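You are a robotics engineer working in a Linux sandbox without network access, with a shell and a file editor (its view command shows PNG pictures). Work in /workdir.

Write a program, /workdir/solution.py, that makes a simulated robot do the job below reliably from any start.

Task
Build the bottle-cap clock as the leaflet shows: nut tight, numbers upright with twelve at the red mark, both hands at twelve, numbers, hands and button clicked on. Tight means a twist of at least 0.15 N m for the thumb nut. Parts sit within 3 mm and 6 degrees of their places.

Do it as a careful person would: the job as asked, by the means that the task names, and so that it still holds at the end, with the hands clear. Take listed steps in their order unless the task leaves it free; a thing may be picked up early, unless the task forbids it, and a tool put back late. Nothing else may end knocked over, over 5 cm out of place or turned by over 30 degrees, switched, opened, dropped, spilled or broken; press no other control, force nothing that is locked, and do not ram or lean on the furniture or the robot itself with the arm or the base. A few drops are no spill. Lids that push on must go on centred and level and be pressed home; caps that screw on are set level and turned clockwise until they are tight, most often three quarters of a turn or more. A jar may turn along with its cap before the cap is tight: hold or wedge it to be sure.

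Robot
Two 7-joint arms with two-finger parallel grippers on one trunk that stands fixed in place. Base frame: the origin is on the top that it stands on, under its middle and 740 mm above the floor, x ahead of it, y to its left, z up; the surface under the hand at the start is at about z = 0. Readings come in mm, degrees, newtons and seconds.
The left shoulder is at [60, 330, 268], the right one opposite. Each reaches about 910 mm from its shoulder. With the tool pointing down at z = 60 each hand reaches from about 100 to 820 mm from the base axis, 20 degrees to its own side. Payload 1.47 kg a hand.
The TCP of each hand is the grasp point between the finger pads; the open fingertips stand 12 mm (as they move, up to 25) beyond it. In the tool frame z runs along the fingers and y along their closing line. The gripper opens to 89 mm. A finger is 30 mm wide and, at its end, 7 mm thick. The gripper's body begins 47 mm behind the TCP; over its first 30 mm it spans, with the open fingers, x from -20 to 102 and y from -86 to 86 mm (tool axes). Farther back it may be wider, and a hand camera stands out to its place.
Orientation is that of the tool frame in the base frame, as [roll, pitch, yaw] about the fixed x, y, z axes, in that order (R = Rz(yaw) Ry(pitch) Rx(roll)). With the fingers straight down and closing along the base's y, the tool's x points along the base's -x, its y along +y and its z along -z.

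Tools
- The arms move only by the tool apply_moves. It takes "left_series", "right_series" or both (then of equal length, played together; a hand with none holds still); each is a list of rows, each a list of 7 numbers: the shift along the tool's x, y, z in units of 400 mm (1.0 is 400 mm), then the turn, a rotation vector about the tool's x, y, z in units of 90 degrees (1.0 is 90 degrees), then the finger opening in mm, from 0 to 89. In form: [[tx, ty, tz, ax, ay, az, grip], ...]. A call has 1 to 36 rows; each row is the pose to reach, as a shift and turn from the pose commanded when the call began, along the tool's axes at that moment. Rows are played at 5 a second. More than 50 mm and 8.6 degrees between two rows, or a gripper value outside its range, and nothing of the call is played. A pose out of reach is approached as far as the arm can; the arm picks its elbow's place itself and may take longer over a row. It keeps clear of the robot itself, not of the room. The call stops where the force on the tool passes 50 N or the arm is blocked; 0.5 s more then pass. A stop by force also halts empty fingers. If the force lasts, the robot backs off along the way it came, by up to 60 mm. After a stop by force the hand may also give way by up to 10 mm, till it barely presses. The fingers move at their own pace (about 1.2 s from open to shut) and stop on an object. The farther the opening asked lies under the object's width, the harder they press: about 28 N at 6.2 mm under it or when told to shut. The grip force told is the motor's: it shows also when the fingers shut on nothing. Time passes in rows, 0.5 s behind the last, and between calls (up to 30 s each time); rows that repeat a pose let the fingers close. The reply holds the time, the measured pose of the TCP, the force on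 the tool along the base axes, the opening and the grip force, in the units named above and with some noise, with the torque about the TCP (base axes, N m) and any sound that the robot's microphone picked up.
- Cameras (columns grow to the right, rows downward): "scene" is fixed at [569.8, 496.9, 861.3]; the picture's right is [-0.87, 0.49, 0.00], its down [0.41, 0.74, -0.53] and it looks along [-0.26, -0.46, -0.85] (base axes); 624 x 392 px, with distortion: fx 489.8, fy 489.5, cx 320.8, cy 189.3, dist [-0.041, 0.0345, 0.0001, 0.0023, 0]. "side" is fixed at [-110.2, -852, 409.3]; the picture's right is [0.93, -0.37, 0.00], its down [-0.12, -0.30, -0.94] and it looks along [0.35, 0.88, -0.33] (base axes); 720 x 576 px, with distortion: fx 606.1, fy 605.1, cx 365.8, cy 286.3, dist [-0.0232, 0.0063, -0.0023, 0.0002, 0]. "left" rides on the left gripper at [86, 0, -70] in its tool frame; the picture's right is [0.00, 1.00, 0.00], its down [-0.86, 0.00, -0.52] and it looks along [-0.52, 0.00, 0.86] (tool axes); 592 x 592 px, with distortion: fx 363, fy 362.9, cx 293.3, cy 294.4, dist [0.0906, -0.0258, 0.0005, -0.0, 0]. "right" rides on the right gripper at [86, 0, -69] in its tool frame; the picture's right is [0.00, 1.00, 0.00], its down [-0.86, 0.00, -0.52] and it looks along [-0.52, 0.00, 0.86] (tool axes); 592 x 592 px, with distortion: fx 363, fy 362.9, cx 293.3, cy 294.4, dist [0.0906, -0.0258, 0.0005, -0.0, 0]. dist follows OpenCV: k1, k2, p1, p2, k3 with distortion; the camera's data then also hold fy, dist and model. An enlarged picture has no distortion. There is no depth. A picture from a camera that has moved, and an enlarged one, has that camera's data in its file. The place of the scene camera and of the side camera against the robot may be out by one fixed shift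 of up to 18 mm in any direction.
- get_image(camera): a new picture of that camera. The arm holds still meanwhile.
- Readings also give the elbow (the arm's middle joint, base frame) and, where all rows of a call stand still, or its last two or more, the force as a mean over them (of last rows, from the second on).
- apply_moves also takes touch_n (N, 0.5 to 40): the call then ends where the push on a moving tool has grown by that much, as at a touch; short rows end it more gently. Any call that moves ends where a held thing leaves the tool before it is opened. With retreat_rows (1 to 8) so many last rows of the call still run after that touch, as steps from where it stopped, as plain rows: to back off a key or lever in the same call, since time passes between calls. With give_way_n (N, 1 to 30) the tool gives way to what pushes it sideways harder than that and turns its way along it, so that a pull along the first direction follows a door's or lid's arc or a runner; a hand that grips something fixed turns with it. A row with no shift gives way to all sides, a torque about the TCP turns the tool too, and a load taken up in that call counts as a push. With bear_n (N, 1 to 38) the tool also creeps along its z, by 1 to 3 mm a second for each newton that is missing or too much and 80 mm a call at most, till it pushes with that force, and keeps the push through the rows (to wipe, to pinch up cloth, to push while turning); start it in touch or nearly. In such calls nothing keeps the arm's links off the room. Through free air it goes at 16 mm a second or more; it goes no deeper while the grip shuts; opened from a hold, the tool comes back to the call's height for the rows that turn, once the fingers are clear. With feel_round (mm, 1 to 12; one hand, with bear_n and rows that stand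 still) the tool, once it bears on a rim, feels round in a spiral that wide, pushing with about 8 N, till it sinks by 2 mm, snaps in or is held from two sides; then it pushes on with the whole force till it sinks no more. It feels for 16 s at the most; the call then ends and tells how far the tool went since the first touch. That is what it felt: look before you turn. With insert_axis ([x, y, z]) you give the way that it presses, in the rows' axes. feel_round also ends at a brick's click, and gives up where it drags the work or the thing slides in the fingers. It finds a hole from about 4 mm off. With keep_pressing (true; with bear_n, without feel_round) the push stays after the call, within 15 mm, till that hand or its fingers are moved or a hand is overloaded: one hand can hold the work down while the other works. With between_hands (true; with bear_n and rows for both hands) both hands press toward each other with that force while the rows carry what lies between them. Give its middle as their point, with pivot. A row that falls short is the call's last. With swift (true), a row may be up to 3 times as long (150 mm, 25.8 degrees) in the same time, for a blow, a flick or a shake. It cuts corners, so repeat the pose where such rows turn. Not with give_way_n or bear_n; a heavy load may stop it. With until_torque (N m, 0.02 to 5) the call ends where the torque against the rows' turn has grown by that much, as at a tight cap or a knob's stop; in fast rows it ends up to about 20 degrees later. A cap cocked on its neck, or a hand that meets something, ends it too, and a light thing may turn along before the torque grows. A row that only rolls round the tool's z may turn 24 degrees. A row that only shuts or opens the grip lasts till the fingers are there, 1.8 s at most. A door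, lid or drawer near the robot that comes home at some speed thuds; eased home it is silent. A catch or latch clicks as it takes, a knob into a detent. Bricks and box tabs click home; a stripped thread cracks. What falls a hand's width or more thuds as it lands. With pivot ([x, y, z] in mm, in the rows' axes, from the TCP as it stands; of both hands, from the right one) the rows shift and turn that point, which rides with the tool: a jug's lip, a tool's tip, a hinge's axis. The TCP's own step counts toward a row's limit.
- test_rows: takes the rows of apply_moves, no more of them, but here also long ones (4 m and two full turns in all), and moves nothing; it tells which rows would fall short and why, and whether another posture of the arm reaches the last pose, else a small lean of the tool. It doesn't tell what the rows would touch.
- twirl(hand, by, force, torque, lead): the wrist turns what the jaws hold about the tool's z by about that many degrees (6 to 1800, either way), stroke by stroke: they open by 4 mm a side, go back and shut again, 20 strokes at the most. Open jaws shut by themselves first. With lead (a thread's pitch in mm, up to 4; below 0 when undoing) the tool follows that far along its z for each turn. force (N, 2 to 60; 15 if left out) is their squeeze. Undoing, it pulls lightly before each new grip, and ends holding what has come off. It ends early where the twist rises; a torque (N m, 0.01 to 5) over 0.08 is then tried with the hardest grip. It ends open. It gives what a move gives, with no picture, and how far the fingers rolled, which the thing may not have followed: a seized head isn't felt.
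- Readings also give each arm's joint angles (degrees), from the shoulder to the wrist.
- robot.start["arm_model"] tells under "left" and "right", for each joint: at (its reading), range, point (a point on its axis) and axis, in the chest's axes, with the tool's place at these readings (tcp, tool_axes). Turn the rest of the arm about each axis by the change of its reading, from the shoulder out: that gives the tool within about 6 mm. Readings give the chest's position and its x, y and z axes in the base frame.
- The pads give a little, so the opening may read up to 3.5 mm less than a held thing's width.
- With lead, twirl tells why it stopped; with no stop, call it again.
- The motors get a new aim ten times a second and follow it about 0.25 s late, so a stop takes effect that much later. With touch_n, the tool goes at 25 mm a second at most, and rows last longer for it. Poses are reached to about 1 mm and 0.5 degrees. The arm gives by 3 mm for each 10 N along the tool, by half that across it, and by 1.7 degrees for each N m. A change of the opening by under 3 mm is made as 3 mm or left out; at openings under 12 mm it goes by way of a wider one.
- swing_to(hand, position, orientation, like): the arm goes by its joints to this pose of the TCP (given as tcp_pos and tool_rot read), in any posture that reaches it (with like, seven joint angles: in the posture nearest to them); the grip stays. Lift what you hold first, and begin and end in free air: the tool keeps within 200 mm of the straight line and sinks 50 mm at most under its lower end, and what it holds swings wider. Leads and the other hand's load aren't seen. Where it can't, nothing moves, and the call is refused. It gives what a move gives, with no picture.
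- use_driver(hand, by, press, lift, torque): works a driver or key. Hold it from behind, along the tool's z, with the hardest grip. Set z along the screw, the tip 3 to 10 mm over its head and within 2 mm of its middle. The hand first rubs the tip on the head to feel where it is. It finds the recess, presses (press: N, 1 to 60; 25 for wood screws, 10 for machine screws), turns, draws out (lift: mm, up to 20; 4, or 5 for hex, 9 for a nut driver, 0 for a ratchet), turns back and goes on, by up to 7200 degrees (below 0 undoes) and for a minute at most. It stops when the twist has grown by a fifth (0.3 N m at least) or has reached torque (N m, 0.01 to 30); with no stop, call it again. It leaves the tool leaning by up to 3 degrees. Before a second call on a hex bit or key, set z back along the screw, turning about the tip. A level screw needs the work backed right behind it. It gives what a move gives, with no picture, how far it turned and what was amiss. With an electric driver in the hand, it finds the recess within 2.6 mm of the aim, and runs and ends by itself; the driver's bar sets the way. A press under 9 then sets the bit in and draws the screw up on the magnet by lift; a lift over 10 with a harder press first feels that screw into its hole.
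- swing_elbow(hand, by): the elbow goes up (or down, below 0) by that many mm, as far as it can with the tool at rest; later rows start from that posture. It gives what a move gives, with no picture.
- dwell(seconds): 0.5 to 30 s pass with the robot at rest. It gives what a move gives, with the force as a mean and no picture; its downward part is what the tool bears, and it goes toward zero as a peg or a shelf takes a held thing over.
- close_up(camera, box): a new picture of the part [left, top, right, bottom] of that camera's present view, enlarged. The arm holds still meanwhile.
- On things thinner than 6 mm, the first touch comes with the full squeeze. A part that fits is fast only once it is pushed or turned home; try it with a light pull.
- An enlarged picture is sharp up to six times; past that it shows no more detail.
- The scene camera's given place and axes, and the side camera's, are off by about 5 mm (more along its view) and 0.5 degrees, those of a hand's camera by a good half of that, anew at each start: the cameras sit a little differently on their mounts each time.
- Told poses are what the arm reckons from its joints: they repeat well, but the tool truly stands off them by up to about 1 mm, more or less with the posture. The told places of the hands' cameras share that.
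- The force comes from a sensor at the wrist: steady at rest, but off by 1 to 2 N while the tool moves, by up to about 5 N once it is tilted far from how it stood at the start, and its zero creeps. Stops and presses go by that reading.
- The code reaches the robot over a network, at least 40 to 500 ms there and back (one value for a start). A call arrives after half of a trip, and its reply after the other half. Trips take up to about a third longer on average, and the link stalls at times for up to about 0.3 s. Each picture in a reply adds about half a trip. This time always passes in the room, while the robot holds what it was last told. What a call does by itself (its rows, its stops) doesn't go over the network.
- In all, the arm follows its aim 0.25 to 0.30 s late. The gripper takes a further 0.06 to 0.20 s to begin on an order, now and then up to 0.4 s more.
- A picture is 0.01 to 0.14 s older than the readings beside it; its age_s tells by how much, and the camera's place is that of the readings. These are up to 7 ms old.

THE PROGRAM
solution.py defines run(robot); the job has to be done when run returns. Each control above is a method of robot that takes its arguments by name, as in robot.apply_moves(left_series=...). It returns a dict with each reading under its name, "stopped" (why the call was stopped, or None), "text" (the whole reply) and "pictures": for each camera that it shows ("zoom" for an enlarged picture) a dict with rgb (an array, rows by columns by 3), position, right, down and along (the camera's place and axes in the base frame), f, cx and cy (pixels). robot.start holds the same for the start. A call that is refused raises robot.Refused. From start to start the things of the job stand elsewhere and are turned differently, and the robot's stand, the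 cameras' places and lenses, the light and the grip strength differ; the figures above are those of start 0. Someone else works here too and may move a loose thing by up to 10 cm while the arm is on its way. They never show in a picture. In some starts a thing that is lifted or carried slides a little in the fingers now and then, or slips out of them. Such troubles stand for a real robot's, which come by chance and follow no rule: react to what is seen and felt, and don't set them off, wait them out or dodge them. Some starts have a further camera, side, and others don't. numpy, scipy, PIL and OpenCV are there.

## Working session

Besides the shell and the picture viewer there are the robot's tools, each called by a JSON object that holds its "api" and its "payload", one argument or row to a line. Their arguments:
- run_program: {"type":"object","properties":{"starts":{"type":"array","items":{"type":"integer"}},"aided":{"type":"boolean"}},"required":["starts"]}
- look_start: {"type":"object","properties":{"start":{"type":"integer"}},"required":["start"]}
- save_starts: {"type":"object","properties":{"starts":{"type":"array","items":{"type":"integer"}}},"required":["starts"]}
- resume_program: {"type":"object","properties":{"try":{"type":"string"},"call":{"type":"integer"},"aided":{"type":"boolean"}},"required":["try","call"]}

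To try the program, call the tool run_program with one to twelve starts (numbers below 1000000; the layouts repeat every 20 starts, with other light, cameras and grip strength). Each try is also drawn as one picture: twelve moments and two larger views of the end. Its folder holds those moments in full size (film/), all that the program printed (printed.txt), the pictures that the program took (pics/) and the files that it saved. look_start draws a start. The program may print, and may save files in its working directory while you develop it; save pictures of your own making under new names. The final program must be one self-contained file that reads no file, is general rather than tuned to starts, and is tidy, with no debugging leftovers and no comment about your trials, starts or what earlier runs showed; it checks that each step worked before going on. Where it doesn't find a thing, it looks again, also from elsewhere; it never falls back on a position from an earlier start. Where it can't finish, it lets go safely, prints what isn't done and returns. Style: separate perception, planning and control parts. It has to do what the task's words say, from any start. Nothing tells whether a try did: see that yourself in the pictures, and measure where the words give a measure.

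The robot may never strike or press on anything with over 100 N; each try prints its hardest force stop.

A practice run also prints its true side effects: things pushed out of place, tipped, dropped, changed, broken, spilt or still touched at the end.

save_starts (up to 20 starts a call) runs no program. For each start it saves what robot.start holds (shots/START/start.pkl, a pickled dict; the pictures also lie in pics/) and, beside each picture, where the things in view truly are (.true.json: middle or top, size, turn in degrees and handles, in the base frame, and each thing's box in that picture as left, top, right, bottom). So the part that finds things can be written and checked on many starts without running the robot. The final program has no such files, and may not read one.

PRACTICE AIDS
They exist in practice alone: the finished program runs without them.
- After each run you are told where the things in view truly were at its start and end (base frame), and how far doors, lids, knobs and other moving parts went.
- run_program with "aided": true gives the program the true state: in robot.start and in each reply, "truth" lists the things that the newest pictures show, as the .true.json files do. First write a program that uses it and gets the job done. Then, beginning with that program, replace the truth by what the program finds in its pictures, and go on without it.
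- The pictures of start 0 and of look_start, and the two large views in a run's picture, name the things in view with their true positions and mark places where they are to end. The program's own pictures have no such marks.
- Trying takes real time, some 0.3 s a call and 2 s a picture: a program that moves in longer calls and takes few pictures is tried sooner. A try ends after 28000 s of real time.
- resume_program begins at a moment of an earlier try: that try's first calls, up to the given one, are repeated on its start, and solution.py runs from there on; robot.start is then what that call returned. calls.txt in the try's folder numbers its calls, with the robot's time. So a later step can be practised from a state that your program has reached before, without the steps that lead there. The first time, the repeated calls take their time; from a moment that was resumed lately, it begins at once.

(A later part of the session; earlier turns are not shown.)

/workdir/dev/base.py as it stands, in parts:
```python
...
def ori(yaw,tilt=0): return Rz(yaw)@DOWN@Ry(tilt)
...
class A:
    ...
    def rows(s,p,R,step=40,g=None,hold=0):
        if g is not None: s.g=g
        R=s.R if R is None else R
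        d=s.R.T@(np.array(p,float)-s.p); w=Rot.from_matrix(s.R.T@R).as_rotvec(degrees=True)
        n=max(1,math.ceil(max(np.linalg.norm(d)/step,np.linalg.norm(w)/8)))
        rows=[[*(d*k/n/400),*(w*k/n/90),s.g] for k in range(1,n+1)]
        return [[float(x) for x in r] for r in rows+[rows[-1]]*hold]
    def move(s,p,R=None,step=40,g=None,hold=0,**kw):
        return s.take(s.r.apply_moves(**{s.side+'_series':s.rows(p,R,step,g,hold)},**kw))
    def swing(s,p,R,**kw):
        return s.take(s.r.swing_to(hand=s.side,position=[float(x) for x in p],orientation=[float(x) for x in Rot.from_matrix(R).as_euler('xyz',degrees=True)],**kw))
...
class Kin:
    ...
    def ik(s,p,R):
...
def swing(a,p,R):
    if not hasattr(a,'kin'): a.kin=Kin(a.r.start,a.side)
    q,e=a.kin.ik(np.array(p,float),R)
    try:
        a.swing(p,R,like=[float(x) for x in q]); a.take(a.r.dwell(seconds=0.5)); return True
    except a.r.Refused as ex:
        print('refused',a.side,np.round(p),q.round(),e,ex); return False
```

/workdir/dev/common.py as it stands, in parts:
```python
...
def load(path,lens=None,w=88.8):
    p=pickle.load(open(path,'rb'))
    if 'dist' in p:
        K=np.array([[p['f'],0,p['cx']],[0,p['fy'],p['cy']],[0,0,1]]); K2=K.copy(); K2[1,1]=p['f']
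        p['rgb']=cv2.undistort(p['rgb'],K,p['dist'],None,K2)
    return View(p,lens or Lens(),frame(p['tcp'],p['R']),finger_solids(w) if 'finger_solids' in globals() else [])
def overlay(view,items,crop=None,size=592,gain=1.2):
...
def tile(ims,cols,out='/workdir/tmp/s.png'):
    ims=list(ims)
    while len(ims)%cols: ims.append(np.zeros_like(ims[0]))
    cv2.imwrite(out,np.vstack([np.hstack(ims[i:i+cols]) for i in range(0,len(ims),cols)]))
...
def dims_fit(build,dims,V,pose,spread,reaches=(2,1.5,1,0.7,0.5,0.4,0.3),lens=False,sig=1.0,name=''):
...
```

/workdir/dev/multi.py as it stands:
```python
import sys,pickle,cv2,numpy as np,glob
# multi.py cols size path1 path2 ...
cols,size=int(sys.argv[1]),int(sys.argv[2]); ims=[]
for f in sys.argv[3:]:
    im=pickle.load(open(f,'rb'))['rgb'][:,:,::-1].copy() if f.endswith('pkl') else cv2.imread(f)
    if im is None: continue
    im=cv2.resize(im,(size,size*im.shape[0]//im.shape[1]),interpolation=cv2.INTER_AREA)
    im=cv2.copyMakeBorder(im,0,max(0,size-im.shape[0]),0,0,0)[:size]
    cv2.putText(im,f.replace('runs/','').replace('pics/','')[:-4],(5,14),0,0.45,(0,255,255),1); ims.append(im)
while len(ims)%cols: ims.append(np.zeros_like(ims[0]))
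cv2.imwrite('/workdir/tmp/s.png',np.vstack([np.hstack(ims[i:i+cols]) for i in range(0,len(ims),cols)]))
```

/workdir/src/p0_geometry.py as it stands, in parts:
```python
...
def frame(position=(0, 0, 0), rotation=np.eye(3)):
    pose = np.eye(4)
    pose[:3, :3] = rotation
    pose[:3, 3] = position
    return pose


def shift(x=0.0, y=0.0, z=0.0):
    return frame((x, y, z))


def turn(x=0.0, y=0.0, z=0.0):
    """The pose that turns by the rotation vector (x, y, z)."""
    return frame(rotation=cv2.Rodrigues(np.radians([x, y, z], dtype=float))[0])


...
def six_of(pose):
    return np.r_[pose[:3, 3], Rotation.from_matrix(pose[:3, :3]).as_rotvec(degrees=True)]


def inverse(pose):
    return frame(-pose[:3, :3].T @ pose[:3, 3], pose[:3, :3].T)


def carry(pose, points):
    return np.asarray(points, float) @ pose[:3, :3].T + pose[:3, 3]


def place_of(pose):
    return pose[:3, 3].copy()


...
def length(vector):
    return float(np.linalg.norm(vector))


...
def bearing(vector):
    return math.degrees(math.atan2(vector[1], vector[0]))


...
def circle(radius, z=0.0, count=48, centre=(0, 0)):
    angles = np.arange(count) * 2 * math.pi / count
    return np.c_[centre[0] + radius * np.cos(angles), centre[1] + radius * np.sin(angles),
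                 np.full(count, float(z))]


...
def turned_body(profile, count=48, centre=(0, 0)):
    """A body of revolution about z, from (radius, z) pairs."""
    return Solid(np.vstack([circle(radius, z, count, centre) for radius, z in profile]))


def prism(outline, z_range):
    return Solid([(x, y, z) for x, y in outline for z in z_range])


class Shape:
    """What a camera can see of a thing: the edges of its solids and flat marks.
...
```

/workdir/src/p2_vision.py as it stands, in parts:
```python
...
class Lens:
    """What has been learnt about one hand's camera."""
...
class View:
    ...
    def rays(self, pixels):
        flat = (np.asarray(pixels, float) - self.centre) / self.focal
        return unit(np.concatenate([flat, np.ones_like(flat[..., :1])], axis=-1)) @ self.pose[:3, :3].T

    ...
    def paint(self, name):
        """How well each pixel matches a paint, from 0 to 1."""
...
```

View /workdir/tmp/s.png

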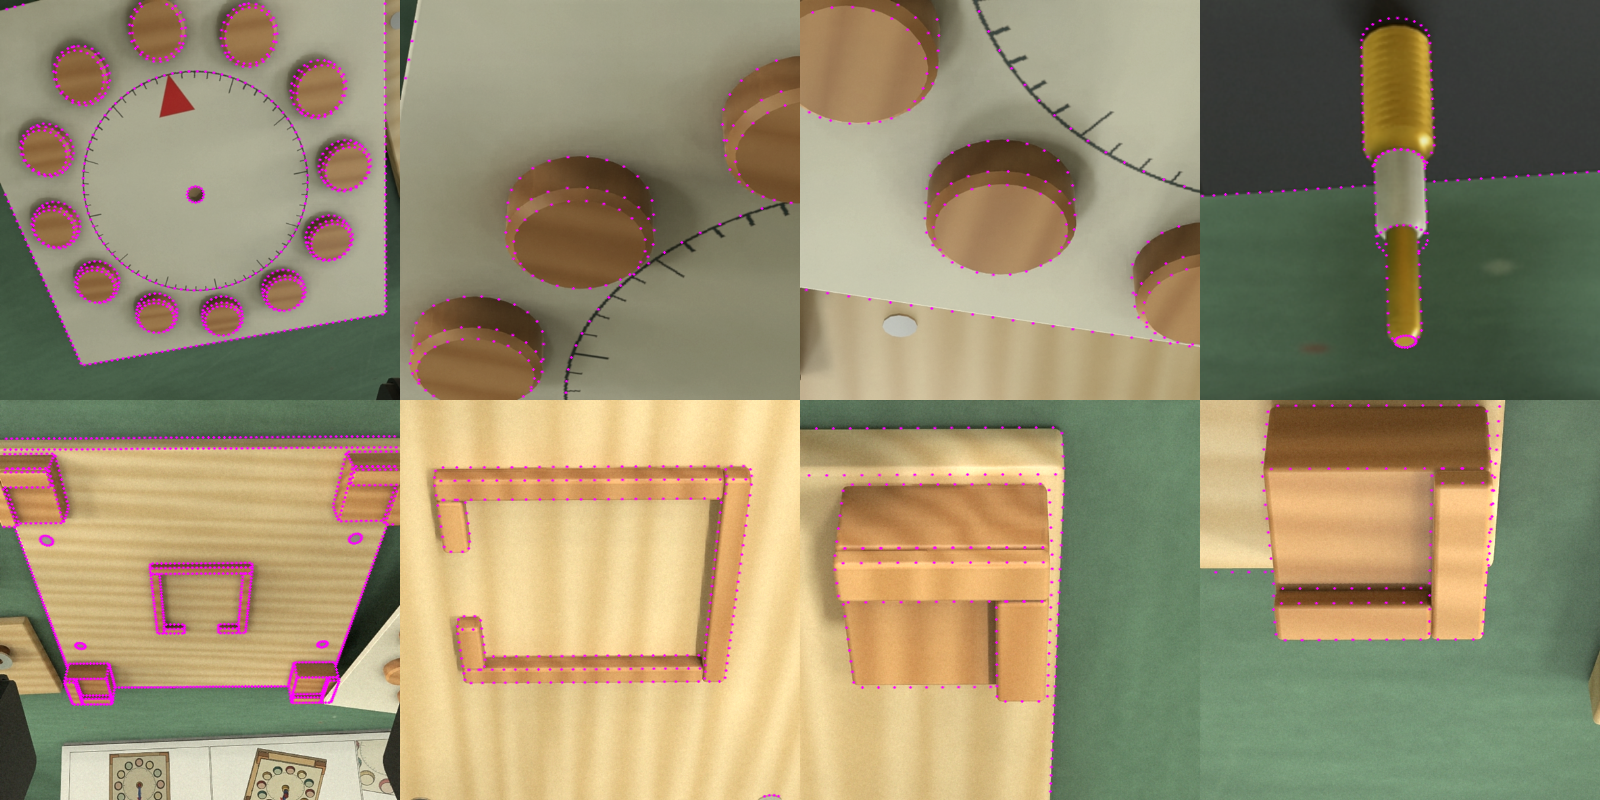

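```bash
cd /workdir && cat > dev/m6.py <<'EOF'
exec(open('/workdir/dev/common.py').read())
import inspect
D='/workdir/runs/007_start5/'
lenses={k:Lens(v) for k,v in pickle.load(open('/workdir/tmp/lens5c.pk','rb')).items()}
def views(n,side='right'): return [load(f,lenses[side]) for f in sorted(glob.glob(D+f'x_{n}[0-9].pkl'))]
def defaults(f): return {k:v.default for k,v in inspect.signature(f).parameters.items()}
def triangulate(V,px):
    A=np.zeros((3,3)); b=np.zeros(3)
    for v,p in zip(V,px):
        d=v.rays(np.array(p,float)); M=np.eye(3)-np.outer(d,d); A+=M; b+=M@place_of(v.pose)
    return np.linalg.solve(A,b)
def blob(v,paint):
    m=(v.paint(paint)>.5).astype(np.uint8); n,lab,st,ce=cv2.connectedComponentsWithStats(m); 
    k=1+np.argmax(st[1:,4]/(1+np.linalg.norm(ce[1:]-296,axis=1)/100)); m=(lab==k).astype(np.uint8)
    m=ndimage.binary_fill_holes(m).astype(np.uint8)
    d=cv2.distanceTransform(m,cv2.DIST_L2,5); y,x=np.nonzero(d>0.9*d.max()); Y,X=np.nonzero(m); f=np.argmax((X-x.mean())**2+(Y-y.mean())**2)
    return (x.mean(),y.mean()),(X[f],Y[f])
def washer(r=12,hole=4.4,h=2): return Shape([turned_body([(r,0),(r,h)])],[(circle(hole,h,32),UP)])
def nut(r=11.4,hole=4.2,h=9): return Shape([turned_body([(r,0),(r,h)],12)],[(circle(hole,h,32),UP)])
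def hour(r=7,hole=2.8,h=8,l=44,wl=29,w=5,w0=2.5,wt=.6,z0=0,t=1.2): return Shape([turned_body([(r,0),(r,h)],24),prism([(r-1,w0),(wl,w),(l,wt),(l,-wt),(wl,-w),(r-1,-w0)],(z0,z0+t))],[(circle(hole,h,24),UP)])
def minute(r=7,hole=1.7,h=8,l=60,wl=48,w=2.8,w0=2.5,wt=.4,z0=0,t=1.2): return hour(r,hole,h,l,wl,w,w0,wt,z0,t)
def button(r=6.3,h=11,c=2.5,t=3.5): return Shape([turned_body([(r,0),(r,h-c),(t,h)],24)])
ims=[]
def do(name,f,pose,V,spread=(3,3,1,0,0,5),size=40,paint=None):
    S=f(); pose=fit(V,S,pose,spread,(4,3,2,1),paint)
    S,p=dims_fit(f,defaults(f),V,pose,spread,name=name,reaches=(1.5,1.5,1,1,.7,.5,.4,.3,.3))
    print('   ',[six_of(inverse(p)@fit([v],S,p,(.5,.5,.5,0,0,0),(1,.6,.4)))[:3] for v in V])
    ims.extend(overlay(v,[(S,p)],(carry(p,S.points.mean(0)),size),size=310) for v in V)
do('washer',washer,shift(408,-218,20),views('washer'),(3,3,1,0,0,0))
V=views('nut'); c=triangulate(V,[blob(v,'brass')[0] for v in V]); print(c); do('nut',nut,frame(c-(0,0,4.5))@turn(z=0),V,(3,3,1,0,0,20),paint='brass')
for n,f,pa,s in(('hour',hour,'black',65),('minute',minute,'blue',80)):
    V=views(n); B=[blob(v,pa) for v in V]; c=triangulate(V,[b[0] for b in B]); t=triangulate(V,[b[1] for b in B]); print(c,t,length((t-c)[:2]))
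    do(n,f,frame(c-(0,0,4))@turn(z=bearing(t-c)),V,(3,3,1,2,2,5),size=s,paint=pa)
V=views('button'); c=triangulate(V,[blob(v,'red')[0] for v in V]); print(c); do('button',button,frame(c-(0,0,5)),V,(3,3,1,0,0,0),size=25,paint='red')
tile(ims,5)
EOF
time python3 dev/m6.py
```

```text
washer [ 408.2  -217.44   20.89    0.      0.      0.  ] {'r': 12.01, 'hole': 4.44, 'h': 1.67} agree 0.81 
    [array([-0.42, -0.2 , -0.23]), array([ 0.02, -0.07,  0.07]), array([ 0.01, -0.05, -0.08])]
[ 476.62 -278.84   14.94]
nut [ 476.53 -278.97   10.92    0.      0.     12.5 ] {'r': 11.53, 'hole': 4.33, 'h': 9.02} agree 0.96 
    [array([-0.03, -0.02, -0.03]), array([ 0.  , -0.  ,  0.01]), array([ 0.24,  0.14, -0.  ])]
[ 410.42 -318.24   17.96] [ 413.39 -363.07   11.63] 44.930550150606514
hour [ 410.08 -317.77   10.74    0.01    0.22  -85.97] {'r': 7.51, 'hole': 2.92, 'h': 8.99, 'l': 45.78, 'wl': 32.27, 'w': 6.01, 'w0': 3.03, 'wt': 0.13, 'z0': 0.28, 't': 1.14} agree 0.96 
    [array([-0.01, -0.02, -0.08]), array([ 0.  ,  0.  , -0.05]), array([-0.08,  0.14,  0.03])]
[ 565.   -337.15    5.65] [ 558.61 -273.8     2.  ] 63.66973235538769
minute [ 565.31 -336.73    1.27   -2.11   -2.52   95.89] {'r': 7.5, 'hole': 1.87, 'h': 8.98, 'l': 61.91, 'wl': 44.84, 'w': 4.31, 'w0': 3.44, 'wt': 0.86, 'z0': 0.47, 't': 0.03} agree 0.88 
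    [array([-0.01, -0.  , -0.04]), array([-0.11,  0.15,  0.09]), array([-0.04, -0.11, -0.09])]
[ 533.7  -467.52    4.12]
button [ 533.27 -468.81    1.06    0.      0.      0.  ] {'r': 6.54, 'h': 11.51, 'c': 2.53, 't': 3.51} agree 0.91 
    [array([-0.02, -0.02,  0.05]), array([ 0.04,  0.06, -0.05]), array([ 0.31,  0.11, -0.09])]
real	0m4.033s
user	0m4.098s
sys	0m0.124s
```

View /workdir/tmp/s.png

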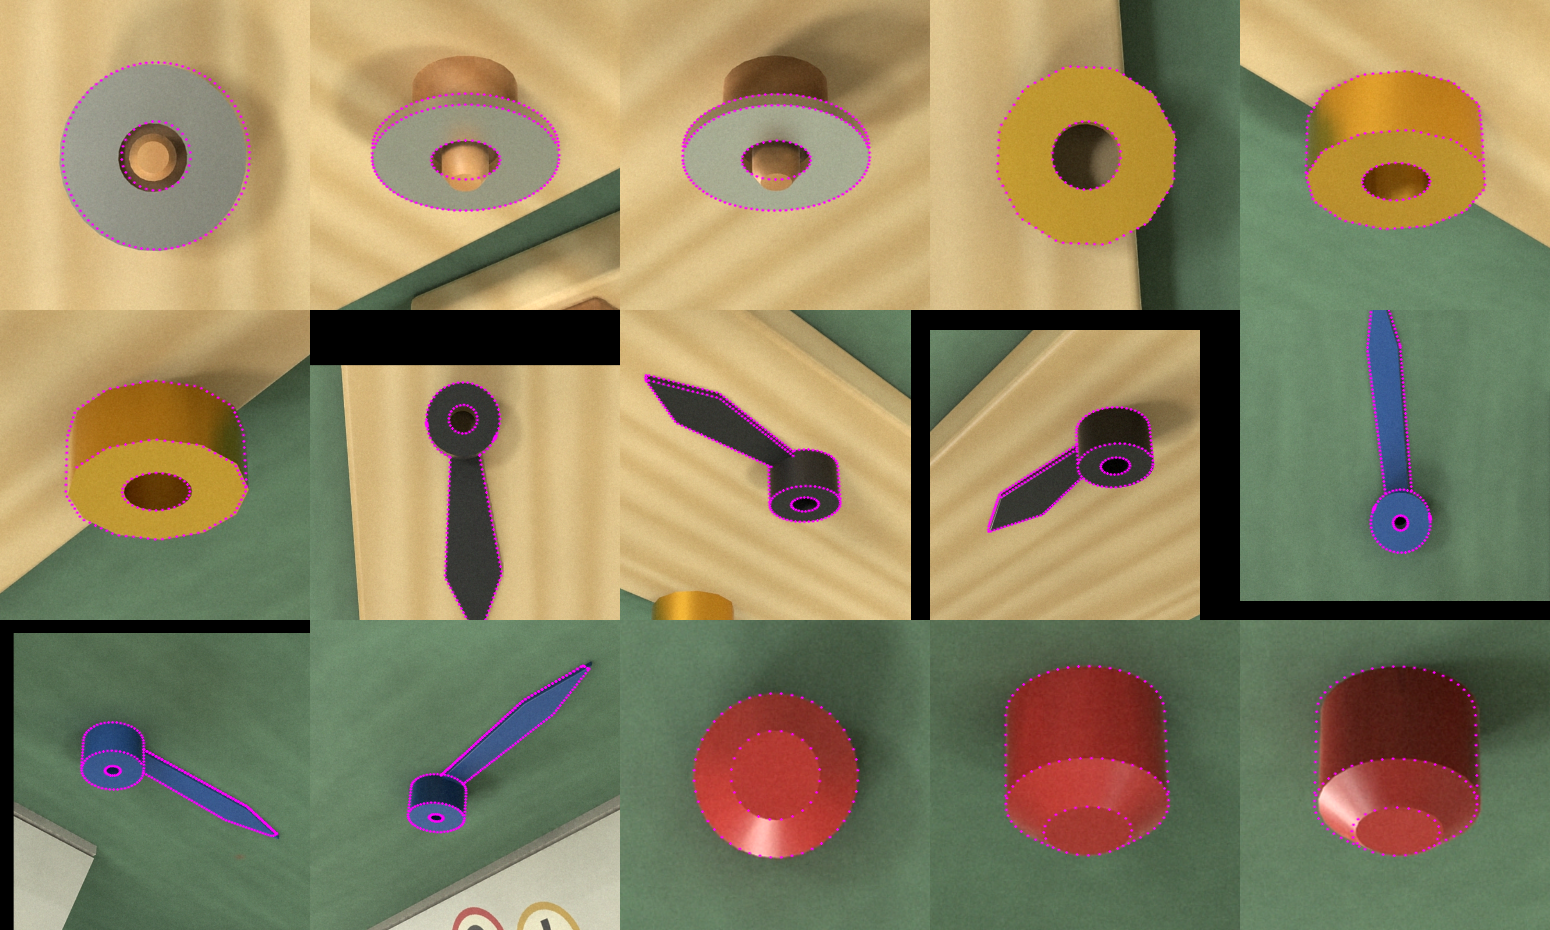

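```bash
cd /workdir
python3 - <<'EOF'
import pickle,numpy as np
np.set_printoptions(precision=1,suppress=True,linewidth=150)
for s in (0,5,7):
    S=pickle.load(open(f'shots/{s}/start.pkl','rb'))
    if s==0:
        print(S.keys()); print(S['text'][:1500])
        for side in ('left','right'):
            m=S['arm_model'][side]
            for k,v in m.items(): print(side,k,np.array(v).tolist())
    print(S['chest position'],S['left_tcp_pos'],S['right_tcp_pos'],S['left_joint angles'],S['right_joint angles'])
EOF
head -c 1200 runs/006_start0/printed.txt; ls pics start0/pics
```

```text
dict_keys(['stopped', 'text', 'time_s', 'left_tcp_pos', 'left_tool_rot', 'left_contact_force', 'left_torque', 'left_gripper_width', 'left_finger_force', 'left_joint angles', 'left_elbow', 'right_tcp_pos', 'right_tool_rot', 'right_contact_force', 'right_torque', 'right_gripper_width', 'right_finger_force', 'right_joint angles', 'right_elbow', 'chest position', 'chest axes', 'pictures', 'arm_model'])
time_s: 0.0
left_tcp_pos: [462.4, -2.4, 348.7]
left_tool_rot: [-180.0, 0.0, -180.0]
left_contact_force: [0.0, 0.0, 0.0]
left_torque: [0.0, 0.0, 0.0]
left_gripper_width: 88.8
left_finger_force: 0.1
left_joint angles: [28.2, 9.2, 12.8, 86.2, -2.1, 84.8, -139.1]
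left_elbow: [140.2, 273.9, 549.1]
right_tcp_pos: [357.7, -360.2, 317.2]
right_tool_rot: [-180.0, 0.0, -180.0]
right_contact_force: [0.0, 0.0, 0.0]
right_torque: [0.0, 0.0, 0.0]
right_gripper_width: 88.8
right_finger_force: 0.0
right_joint angles: [-53.7, -44.6, 32.5, 132.5, 22.2, 87.5, 149.7]
right_elbow: [-21.1, -173.0, 507.9]
chest position: [-0.1, 0.1, 268.0]
chest axes: [[1.0, 0.0, 0.0], [0.0, 1.0, 0.0], [0.0, 0.0, 1.0]]
left at [28.18, 9.18, 12.78, 86.2, -2.05, 84.83, -139.06]
left range [[-175.0, 175.0], [-116.0, 118.0], [-175.0, 175.0], [-3.0, 181.0], [-175.0, 175.0], [-95.0, 178.0], [-175.0, 175.0]]
left point [[60.0, 330.0, 0.0], [60.0, 330.0, 0.0], [101.2, 307.9, 289.3], [140.3, 273.8, 281.1], [404.8, 47.6, 327.5], [404.8, 47.6, 327.5], [462.2, -2.3, 230.5]]
left axis [[0.0, 0.0, -1.0], [0.4723, 0.8815, 0.0], [-0.1406, 0.0753, -0.9872], [0.6531, 0.7564, -0.0353], [-0.7518, 0.6533, 0.0898], [0.656, 0.7548, 0.0003], [-0.0005, 0.0, 1.0]]
left slides [False, False, False, False, False, False, False]
left tcp [462.3, -2.3, 80.7]
left tool_axes [[-1.0, 0.0009, -0.0005], [0.0009, 1.0, 0.0], [0.0005, 0.0, -1.0]]
right at [-53.66, -44.63, 32.49, 132.53, 22.19, 87.49, 149.72]
right range [[-175.0, 175.0], [-116.0, 118.0], [-175.0, 175.0], [-3.0, 181.0], [-175.0, 175.0], [-95.0, 178.0], [-175.0, 175.0]]
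right point [[60.0, -330.0, 0.0], [60.0, -330.0, 0.0], [-62.0, -164.2, 208.6], [-20.6, -172.9, 239.7], [292.3, -321.9, 296.1], [292.3, -321.9, 296.1], [357.9, -360.2, 199.1]]
right axis [[0.0, 0.0, 1.0], [0.8055, 0.5926, 0.0], [-0.4163, 0.5659, 0.7117], [0.4528, 0.8078, -0.3774], [0.8624, -0.5042, -0.0444], [0.5047, 0.8633, -0.0001], [-0.0006, 0.0003, -1.0]]
right slides [False, False, False, False, False, False, False]
right tcp [357.8, -360.2, 49.3]
right tool_axes [[-1.0, 0.0005, 0.0006], [0.0005, 1.0, 0.0003], [-0.0006, 0.0003, -1.0]]
[-0.1, 0.1, 268.0] [462.4, -2.4, 348.7] [357.7, -360.2, 317.2] [28.2, 9.2, 12.8, 86.2, -2.1, 84.8, -139.1] [-53.7, -44.6, 32.5, 132.5, 22.2, 87.5, 149.7]
[-0.2, -0.0, 268.0] [388.0, -52.2, 297.0] [440.5, -465.1, 255.8] [45.1, 4.8, 4.5, 99.9, -0.4, 75.3, -130.4] [-73.5, -21.2, 47.9, 126.1, 16.6, 69.3, 146.2]
[-0.0, 0.0, 268.1] [462.3, -23.1, 306.3] [67.9, -730.7, 332.1] [30.8, 11.3, 11.8, 90.4, -2.3, 78.5, -137.1] [-88.0, -15.3, -0.7, 115.7, -0.3, 79.5, 91.4]
pics []
]
right_elbow: [34.1, -312.8, 563.9]
right joints allow a turn about the tool's z of: [190.0, -250.0]
chest position: [-0.1, 0.1, 268.0]
chest axes: [[1.0, 0.0, 0.0], [0.0, 1.0, 0.0], [0.0, 0.0, 1.0]]
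a [ 299.7 -479.9   59.7] [180.    0.3 -60. ] w 88.8 F [-0.1  0.1  0.1] T [-0.01 -0.01  0.  ] q [-32.5, -16.2, 0.5, 166.0, 0.7, 30.5, 27.4] | None | ["right joints allow a turn about the tool's z of: [190.0, -250.0]"]
touch88 [ 300.6 -480.8   14.5] [180.   0. -60.] w 83.5 F [ 0.5 -0.4  0.6] T [0.02 0.06 0.01] q [-32.5, -4.3, 0.5, 166.7, 0.1, 17.6, 27.9] | stopped in row 24 (right hand): the force on the tool changed by as much as was asked; the commanded pose now lies on the row's line, as far along as the tool got | ["right joints allow a turn about the tool's z of: [150.0, -210.0]", "stopped in row 24 (right hand): the force on the tool changed by as much as was asked; the commanded pose now lies on the row's line, as far along as the tool got"]
    [ 299.9 -480.5   12.2] [ 0.5  0.1 -0.1]
touch56 [ 300.3 -480.3   21.9] [180.   0. -60.] w 56.0 F [ 0.2 -0.1  1.2] T [-0.02  0.02 -0.01] q [-32.4, -6.5, 0.4, 166.8, 0.2, 19.8, 27.9] | stopped in row 14 (right hand): the force on thpics:

start0/pics:
000_left.json
000_left.png
000_right.json
000_right.png
000_scene.json
000_scene.png
000_side.json
000_side.png
```

```bash
cd /workdir && python3 dev/multi.py 3 540 runs/005_start17/x_sl.pkl runs/005_start17/x_sm.pkl runs/005_start17/x_sr.pkl runs/004_start7/x_sl.pkl runs/004_start7/x_sm.pkl runs/004_start7/x_sr.pkl runs/004_start6/x_sl.pkl runs/004_start6/x_sm.pkl runs/004_start6/x_sr.pkl
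```

```text
(no output)
```

View /workdir/tmp/s.png

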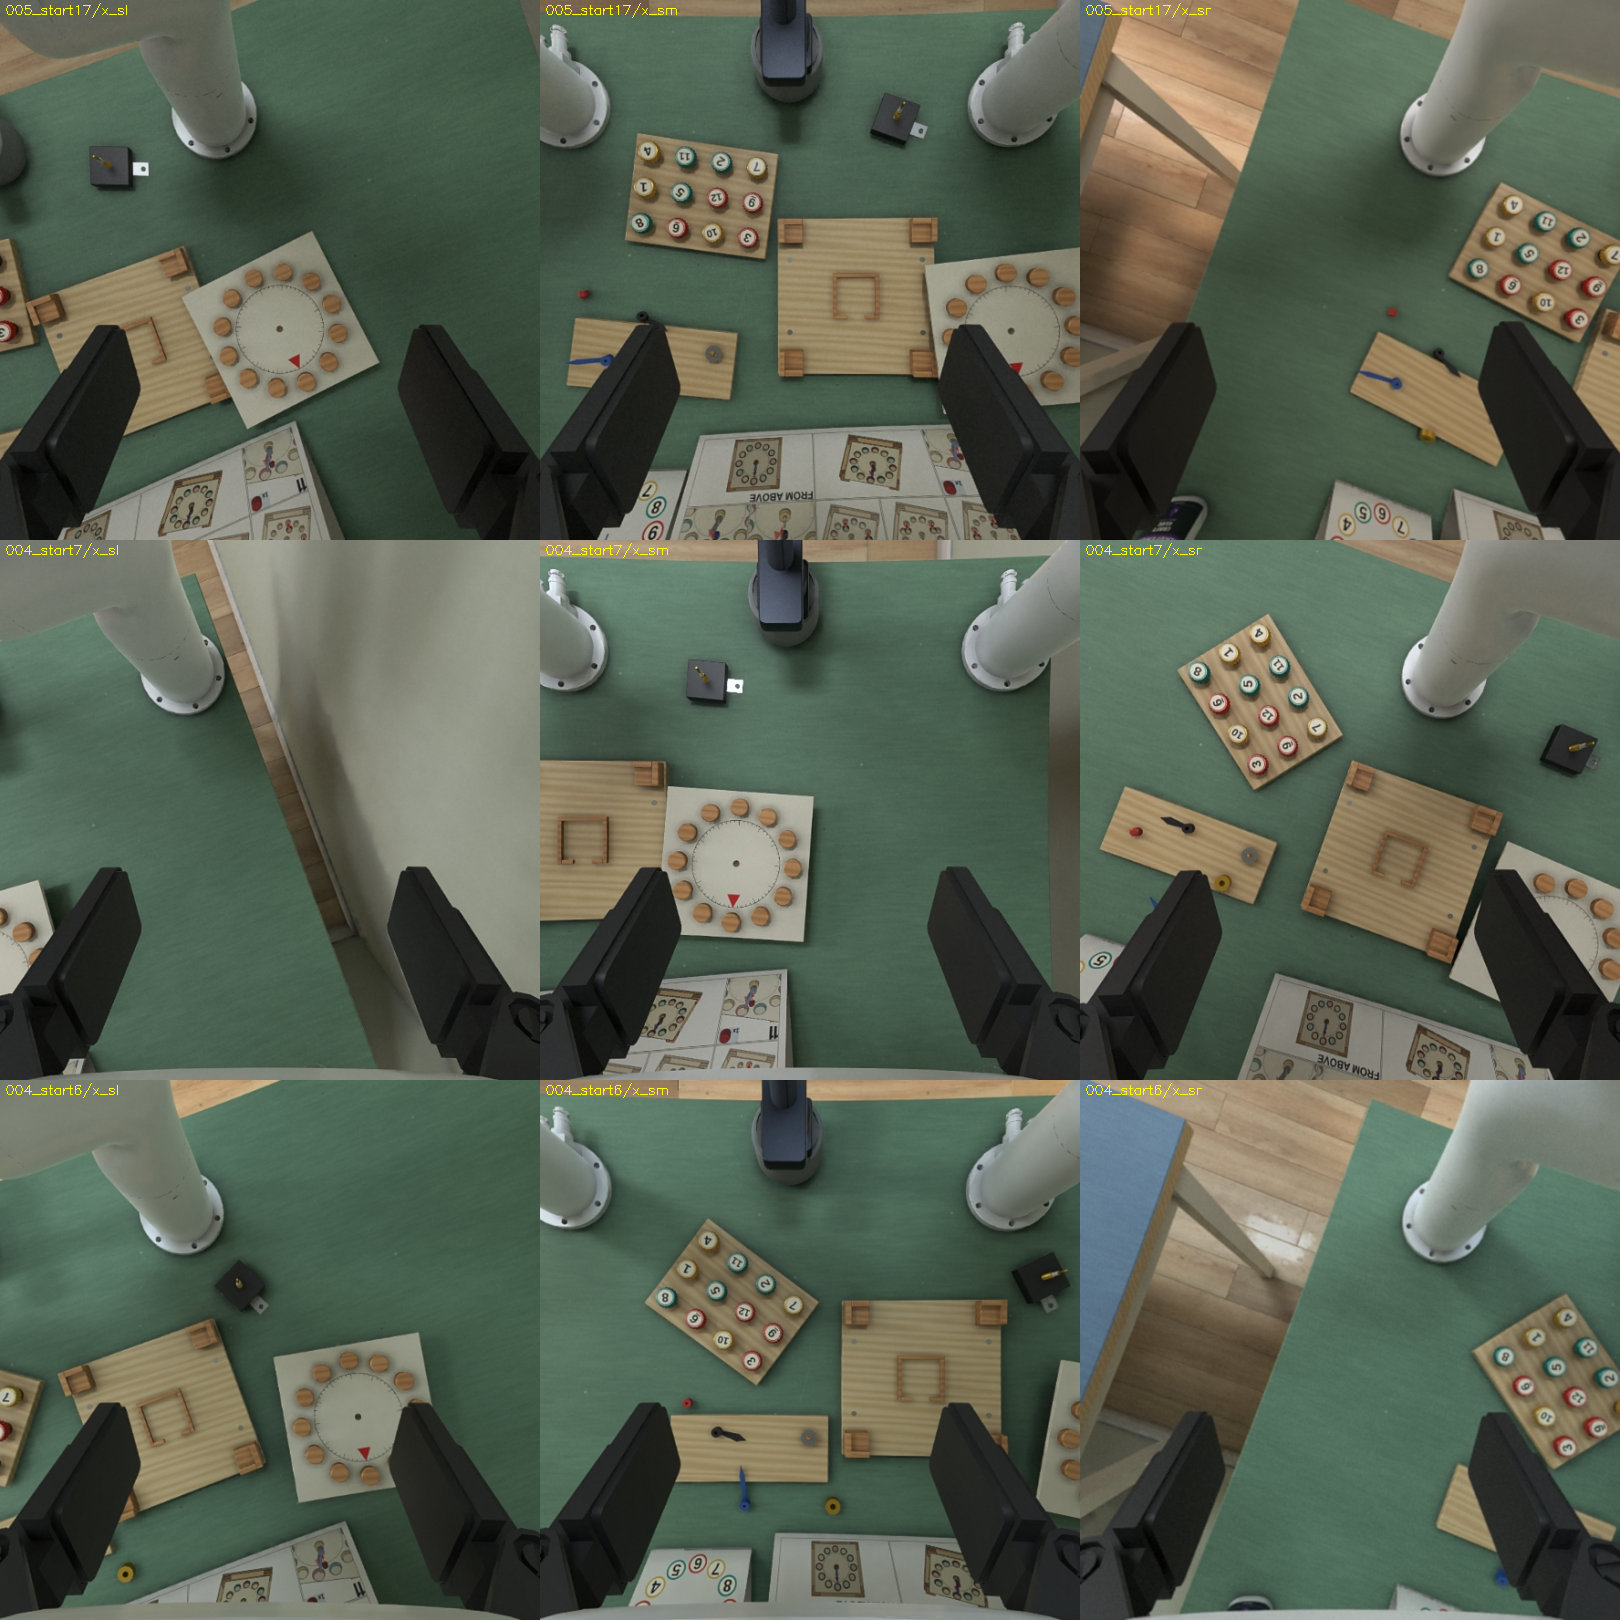

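```bash
cd /workdir && cat > /tmp/r.py <<'EOF'
exec(open('dev/base.py').read())
import json,glob
np.set_printoptions(precision=0,suppress=True,linewidth=170)
S=pickle.load(open('shots/0/start.pkl','rb'))
k=Kin(S,'left')
for z in (-10,10,50,100,150,220):
    print(z,[(r,round(k.ik(np.array([60+r,330,z]),ori(0))[1])) for r in (100,150,175,200,225,250,275,600,650,700,720,740)])
print(k.ik(np.array([60+200,330,10]),ori(0)))
for t in (-30,-15,15,30):
    print('tilt',t,[(r,round(k.ik(np.array([60+r,330,10]),ori(0,t))[1])) for r in (75,100,125,150,175,200,225,250,275,300,700,750,800)])
for s in range(20):
    T={}
    for f in glob.glob(f'shots/{s}/pics/*.true.json'):
        d=json.load(open(f)); d=d if isinstance(d,list) else d.get('things')
        for t in d: T[(t['name'],tuple(t['centre']))]=t
    def d(c): return np.array([np.hypot(c[0]-60,c[1]-330),np.hypot(c[0]-60,c[1]+330)])
    caps=np.array([d(c) for (n,c) in T if n=='number cap'])
    g=lambda n:[(np.array(c[:2]),d(c)) for (m,c) in T if m==n][:1]
    print(s,'mov',*g('clock movement')[0],'board',*g('clock face board')[0],'caps L',caps[:,0].min().round(),caps[:,0].max().round(),'R',caps[:,1].min().round(),caps[:,1].max().round(),'washer',[x[1] for x in g('steel washer')])
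EOF
python3 /tmp/r.py
```

```text
-10 [(100, 324), (150, 229), (175, 126), (200, 52), (225, 0), (250, 0), (275, 0), (600, 0), (650, 0), (700, 0), (720, 0), (740, 16)]
10 [(100, 165), (150, 216), (175, 137), (200, 60), (225, 0), (250, 0), (275, 0), (600, 0), (650, 0), (700, 0), (720, 0), (740, 15)]
50 [(100, 128), (150, 194), (175, 114), (200, 51), (225, 0), (250, 0), (275, 0), (600, 0), (650, 0), (700, 0), (720, 0), (740, 17)]
100 [(100, 92), (150, 87), (175, 49), (200, 5), (225, 0), (250, 0), (275, 0), (600, 0), (650, 0), (700, 0), (720, 0), (740, 27)]
150 [(100, 32), (150, 1), (175, 0), (200, 0), (225, 0), (250, 0), (275, 0), (600, 0), (650, 0), (700, 0), (720, 18), (740, 36)]
220 [(100, 0), (150, 0), (175, 0), (200, 0), (225, 0), (250, 0), (275, 0), (600, 0), (650, 0), (700, 15), (720, 27), (740, 45)]
(array([  0., -21.,  -0., 178.,  -0.,  18.,   0.]), np.float64(60.43838265196769))
tilt -30 [(75, 37), (100, 0), (125, 0), (150, 0), (175, 0), (200, 0), (225, 0), (250, 0), (275, 0), (300, 0), (700, 116), (750, 161), (800, 208)]
tilt -15 [(75, 185), (100, 156), (125, 81), (150, 20), (175, 0), (200, 0), (225, 0), (250, 0), (275, 0), (300, 0), (700, 44), (750, 100), (800, 148)]
tilt 15 [(75, 251), (100, 219), (125, 193), (150, 239), (175, 178), (200, 231), (225, 174), (250, 76), (275, 14), (300, 0), (700, 0), (750, 0), (800, 16)]
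tilt 30 [(75, 264), (100, 248), (125, 240), (150, 282), (175, 307), (200, 290), (225, 280), (250, 278), (275, 72), (300, 25), (700, 0), (750, 0), (800, 0)]
0 mov [ 99. 153.] [181. 485.] board [394. 296.] [336. 710.] caps L 528.0 688.0 R 166.0 284.0 washer [array([608., 429.])]
1 mov [188. 215.] [172. 560.] board [396. 296.] [338. 710.] caps L 551.0 728.0 R 151.0 280.0 washer [array([621., 392.])]
2 mov [140. 148.] [199. 485.] board [326. 283.] [270. 668.] caps L 553.0 711.0 R 134.0 250.0 washer [array([611., 386.])]
3 mov [117. 162.] [177. 495.] board [390. 461.] [355. 857.] caps L 362.0 533.0 R 184.0 355.0 washer [array([478., 451.])]
4 mov [117.  47.] [289. 381.] board [401. 387.] [346. 794.] caps L 396.0 578.0 R 147.0 335.0 washer [array([594., 453.])]
5 mov [160.  28.] [318. 372.] board [370. 182.] [344. 599.] caps L 570.0 755.0 R 133.0 267.0 washer [array([649., 366.])]
6 mov [206. 379.] [154. 724.] board [438. 469.] [403. 884.] caps L 367.0 535.0 R 221.0 381.0 washer [array([480., 521.])]
7 mov [ 107. -107.] [440. 228.] board [379. -72.] [513. 410.] caps L 825.0 1007.0 R 207.0 361.0 washer [array([916., 399.])]
8 mov [185. 411.] [149. 751.] board [450. 442.] [406. 865.] caps L 423.0 603.0 R 134.0 320.0 washer [array([569., 468.])]
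9 mov [215. 521.] [246. 865.] board [426. 433.] [380. 846.] caps L 311.0 484.0 R 229.0 402.0 washer [array([498., 437.])]
10 mov [ 74. 217.] [114. 547.] board [414. 366.] [356. 781.] caps L 422.0 610.0 R 126.0 312.0 washer [array([507., 385.])]
11 mov [ 64. 159.] [171. 489.] board [396. 360.] [337. 767.] caps L 458.0 633.0 R 141.0 313.0 washer [array([534., 399.])]
12 mov [161. 214.] [154. 553.] board [422. 209.] [382. 649.] caps L 502.0 685.0 R 118.0 285.0 washer [array([652., 418.])]
13 mov [ 89. 149.] [183. 480.] board [399. 457.] [362. 857.] caps L 439.0 623.0 R 193.0 369.0 washer [array([576., 422.])]
14 mov [175. 318.] [116. 658.] board [433. 293.] [375. 726.] caps L 527.0 712.0 R 132.0 314.0 washer [array([600., 449.])]
15 mov [120. 121.] [217. 455.] board [314. 336.] [254. 713.] caps L 431.0 619.0 R 170.0 357.0 washer [array([554., 444.])]
16 mov [ 61. 224.] [106. 554.] board [430. 442.] [387. 856.] caps L 449.0 636.0 R 160.0 348.0 washer [array([563., 457.])]
17 mov [ 84. 169.] [163. 500.] board [391. 311.] [332. 721.] caps L 389.0 574.0 R 148.0 333.0 washer [array([577., 428.])]
18 mov [122.  27.] [309. 362.] board [413. 239.] [365. 670.] caps L 576.0 762.0 R 148.0 288.0 washer [array([648., 411.])]
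19 mov [ 76. 137.] [194. 467.] board [371. 254.] [320. 662.] caps L 676.0 852.0 R 136.0 322.0 washer [array([730., 387.])]
```

```bash
cd /workdir && cat > dev/e5.py <<'EOF'
def run(robot):
    L=A(robot,'left'); R=A(robot,'right')
    f=open('log.txt','w')
    def say(t,p):
        print(t,'err',(L.p-p).round(1),'q',np.round(L.q).astype(int).tolist(),'elbow',np.round(L.last['left_elbow']),'|',L.last['stopped'],L.last['text'].split('z of:')[-1][:16],file=f)
    for az,yaw in ((20,20),(20,110),(20,-70),(20,170)):
        u=np.array([math.cos(math.radians(az)),math.sin(math.radians(az)),0]); s=np.array([60,330,0])
        p=s+u*260+[0,0,200]; swing(L,p,ori(yaw)); say(f'yaw{yaw} start',p)
        for r,z in ((170,130),(170,45),(170,130),(125,130),(125,45),(125,130),(300,130),(500,130)):
            p=s+u*r+[0,0,z]
            if z==45:
                t=robot.test_rows(left_series=L.rows(p,ori(yaw))); print('   test:',t['text'][:300].replace('\n',' / '),[k for k in t if k not in('text','pictures')][:6],file=f)
            L.move(p,ori(yaw),step=25,hold=2); say(f' r{r} z{z}',p)
EOF
cat dev/base.py dev/e5.py > solution.py
```

```text
(no output)
```

{"api": "run_program", "payload": {
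  "starts": [5],
  "aided": true
}}

```text
start 5: the program ran to its end; ended at 92 s after 48 calls; force stops 0; side effects: none; picture: runs/008_start5/film.png
truly, at the start (base frame, mm): clock movement middle [160.0, 28.0, 29.0], turned 6.0 degrees; clock face board middle [370.0, 182.0, 42.0], turned -103.0 degrees; steel washer middle [408.0, -218.0, 21.0], turned -86.0 degrees; number cap middle [205.0, -221.0, 26.0], turned -85.0 degrees; number cap middle [199.0, -273.0, 26.0], turned -122.0 degrees; number cap middle [193.0, -325.0, 26.0], turned -92.0 degrees; number cap middle [186.0, -376.0, 26.0], turned -67.0 degrees; number cap middle [257.0, -228.0, 26.0], turned -107.0 degrees; number cap middle [251.0, -279.0, 26.0], turned -79.0 degrees; number cap middle [244.0, -331.0, 26.0], turned -129.0 degrees; number cap middle [238.0, -383.0, 26.0], turned -89.0 degrees; number cap middle [309.0, -234.0, 26.0], turned -112.0 degrees; number cap middle [302.0, -286.0, 26.0], turned -73.0 degrees; number cap middle [296.0, -337.0, 26.0], turned -103.0 degrees; number cap middle [289.0, -389.0, 26.0], turned -62.0 degrees; thumb nut middle [477.0, -280.0, 15.0], turned 73.0 degrees
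truly, at the end (base frame, mm): clock movement middle [160.0, 28.0, 29.0], turned 6.0 degrees; clock face board middle [370.0, 182.0, 42.0], turned -103.0 degrees; steel washer middle [408.0, -218.0, 21.0], turned -86.0 degrees; number cap middle [205.0, -221.0, 26.0], turned -85.0 degrees; number cap middle [199.0, -273.0, 26.0], turned -122.0 degrees; number cap middle [193.0, -325.0, 26.0], turned -92.0 degrees; number cap middle [186.0, -376.0, 26.0], turned -67.0 degrees; number cap middle [257.0, -228.0, 26.0], turned -107.0 degrees; number cap middle [251.0, -279.0, 26.0], turned -79.0 degrees; number cap middle [244.0, -331.0, 26.0], turned -129.0 degrees; number cap middle [238.0, -383.0, 26.0], turned -89.0 degrees; number cap middle [309.0, -234.0, 26.0], turned -112.0 degrees; number cap middle [302.0, -286.0, 26.0], turned -73.0 degrees; number cap middle [296.0, -337.0, 26.0], turned -103.0 degrees; number cap middle [289.0, -389.0, 26.0], turned -62.0 degrees; thumb nut middle [477.0, -280.0, 15.0], turned 73.0 degrees
```

```bash
cd /workdir && cat runs/008_start5/log.txt
```

```text
yaw20 start err [-0.3  0.4 -0.2] q [-20, -43, 0, 157, 0, 65, 0] elbow [-90. 276. 519.] | None time_s: 5.0
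left
 r170 z130 err [ 0.2 -0.2  0.2] q [-20, -69, 0, 179, 0, 70, 0] elbow [-179.  244.  423.] | None  [160.0, -150.0]
   test: every row is in reach ['stopped', 'every row is in reach', 'truth']
 r170 z45 err [ 0.7 -0.1  1.1] q [26, -116, -88, 181, -88, 116, 47] elbow [-156.  492.  142.] | None  [0.0, -120.0]
c
 r170 z130 err [-0.9  0.1 -1.6] q [38, -104, -54, 173, -55, 108, 53] elbow [-142.  545.  228.] | None  [160.0, -160.0]
 r125 z130 err [5.3 2.5 0.3] q [27, -110, -44, 179, -44, 111, 46] elbow [-180.  494.  203.] | None  [0.0, 0.0]
ches
   test: left hand would fall short: row 1, 2, 3 (row 1: joint 2, 4 at its end (1 is at the shoulder); short by 10.0 mm and 0.0 degrees; no clear posture reaches the last pose from here; it does with the tool turned by [-14.0, 6.0, 0.0] degrees about the base axes) ['stopped', 'left hand would fall short', 'truth']
 r125 z45 err [ 5.7  1.5 65.2] q [28, -116, -53, 181, -52, 115, 49] elbow [-167.  496.  170.] | None  [50.0, -50.0]
c
 r125 z130 err [ 1.7  0.8 -5.8] q [29, -114, -46, 180, -47, 114, 49] elbow [-168.  502.  183.] | None  [0.0, 0.0]
ches
 r300 z130 err [0.4 0.1 0. ] q [59, -82, -68, 152, -67, 92, 53] elbow [-46. 601. 331.] | None  [230.0, -220.0]
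 r500 z130 err [-0.  -0.2 -0.1] q [91, -74, -83, 113, -73, 90, 45] elbow [118. 609. 353.] | None  [220.0, -160.0]
yaw110 start err [ 0.2 -0.3 -0.2] q [-20, -42, 1, 157, 0, 65, 90] elbow [-89. 274. 520.] | None time_s: 28.1
lef
 r170 z130 err [0.2 0.1 0.1] q [-20, -69, 1, 179, 1, 70, 89] elbow [-177.  240.  424.] | None  [250.0, -70.0]

   test: left hand would fall short: row 3 (row 3: joint 2, 4 at its end (1 is at the shoulder); short by 6.0 mm and 0.0 degrees; another posture of the arm reaches the last pose) ['stopped', 'left hand would fall short', 'truth']
 r170 z45 err [0.4 0.3 5.7] q [26, -115, -86, 181, -86, 115, 137] elbow [-158.  492.  146.] | None  [240.0, -40.0]

 r170 z130 err [-0.6  0.3 -0.9] q [38, -103, -53, 173, -55, 107, 143] elbow [-145.  543.  232.] | None  [320.0, -70.0]

 r125 z130 err [27.4 10.6 -0.7] q [33, -105, -50, 176, -51, 108, 140] elbow [-161.  524.  224.] | None  [240.0, -60.0]

   test: left hand would fall short: row 1, 2, 3 (row 1: the arm would meet the robot's body; short by 27.0 mm and 0.0 degrees; no clear posture reaches the last pose from here) ['stopped', 'left hand would fall short', 'truth']
 r125 z45 err [28.1  9.6 83.4] q [34, -105, -50, 176, -51, 107, 140] elbow [-161.  525.  226.] | None  [240.0, -60.0]

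 r125 z130 err [28.2  9.5 -1.6] q [34, -105, -50, 176, -51, 107, 140] elbow [-161.  525.  226.] | None  [240.0, -60.0]

 r300 z130 err [-0.4  0.7 -0.3] q [58, -80, -68, 152, -66, 91, 142] elbow [-48. 598. 341.] | None  [320.0, -130.0]
 r500 z130 err [-0.7  0.8  0. ] q [91, -72, -84, 113, -72, 89, 134] elbow [117. 607. 361.] | None  [310.0, -40.0]

yaw-70 start err [-0.1  0.3  0. ] q [-21, -42, 1, 157, 1, 66, -90] elbow [-89. 272. 519.] | None time_s: 53.2
lef
 r170 z130 err [-0.   0.1 -0.2] q [-20, -69, 0, 179, 0, 70, -90] elbow [-178.  243.  424.] | None  [70.0, -140.0]

   test: every row is in reach ['stopped', 'every row is in reach', 'truth']
 r170 z45 err [ 1.6 -0.1  2.3] q [25, -115, -88, 181, -88, 115, -44] elbow [-158.  491.  145.] | None  [0.0, 0.0]
ches
 r170 z130 err [-1.   0.2 -2.6] q [38, -104, -54, 174, -55, 108, -38] elbow [-144.  543.  226.] | None  [70.0, -250.0]

 r125 z130 err [26.8  9.9 -1.1] q [34, -106, -50, 176, -51, 108, -40] elbow [-159.  525.  220.] | None  [60.0, -160.0]

   test: left hand would fall short: row 1, 2, 3 (row 1: the arm would meet the robot's body; short by 30.0 mm and 0.0 degrees; no clear posture reaches the last pose from here) ['stopped', 'left hand would fall short', 'truth']
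 r125 z45 err [27.1 10.  84. ] q [34, -106, -50, 176, -51, 108, -40] elbow [-159.  526.  220.] | None  [60.0, -160.0]

 r125 z130 err [27.1 10.  -1. ] q [34, -106, -50, 176, -51, 108, -40] elbow [-159.  526.  220.] | None  [60.0, -160.0]

 r300 z130 err [-0.   0.8 -0.5] q [59, -80, -68, 152, -66, 92, -37] elbow [-46. 599. 338.] | None  [140.0, -310.0]
 r500 z130 err [ 0.4 -0.1 -0.7] q [91, -73, -84, 112, -72, 89, -46] elbow [119. 607. 358.] | None  [130.0, -250.0]
yaw170 start err [-0.5 -0.2  0. ] q [-21, -43, 1, 157, 1, 65, 149] elbow [-89. 270. 519.] | None time_s: 76.3
lef
 r170 z130 err [ 0.4  0.2 -0.1] q [-22, -69, 2, 179, 2, 70, 149] elbow [-176.  235.  423.] | None  [310.0, -10.0]

   test: left hand would fall short: row 1, 2, 3 (row 1: the arm would meet the robot's body; short by 8.0 mm and 0.0 degrees; another posture of the arm reaches the last pose) ['stopped', 'left hand would fall short', 'truth']
 r170 z45 err [ 0.9  0.5 53.8] q [4, -71, -36, 181, -36, 70, 175] elbow [-201.  382.  402.] | None  [310.0, 0.0]
ch
 r170 z130 err [-0.1 -0.1 -0.1] q [4, -74, -28, 178, -28, 76, 173] elbow [-207.  376.  391.] | None  [360.0, -10.0]

 r125 z130 err [19.9  7.2  0.4] q [0, -84, -23, 181, -23, 84, 170] elbow [-227.  348.  345.] | None  [30.0, 0.0]
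che
   test: left hand would fall short: row 1, 2, 3 (row 1: joint 4, 7 at its end (1 is at the shoulder); short by 24.0 mm and 0.0 degrees; no clear posture reaches the last pose from here; it does with the tool turned by [-15.0, 3.0, 0.0] degrees about the base axes) ['stopped', 'left hand would fall short', 'truth']
 r125 z45 err [19.8  7.  79.3] q [5, -87, -30, 181, -30, 86, 176] elbow [-227.  381.  331.] | None  [30.0, 0.0]
che
 r125 z130 err [18.4  6.4 -5.6] q [4, -88, -30, 181, -30, 86, 175] elbow [-228.  379.  326.] | None  [30.0, 0.0]
che
 r300 z130 err [-0.   0.4 -0.7] q [9, -28, -30, 158, -18, 49, 164] elbow [-33. 370. 548.] | None  [360.0, -70.0]

 r500 z130 err [ 0.3 -1.7  0.4] q [12, 15, -34, 118, 11, 50, 142] elbow [181. 334. 540.] | None  [320.0, -60.0]
```

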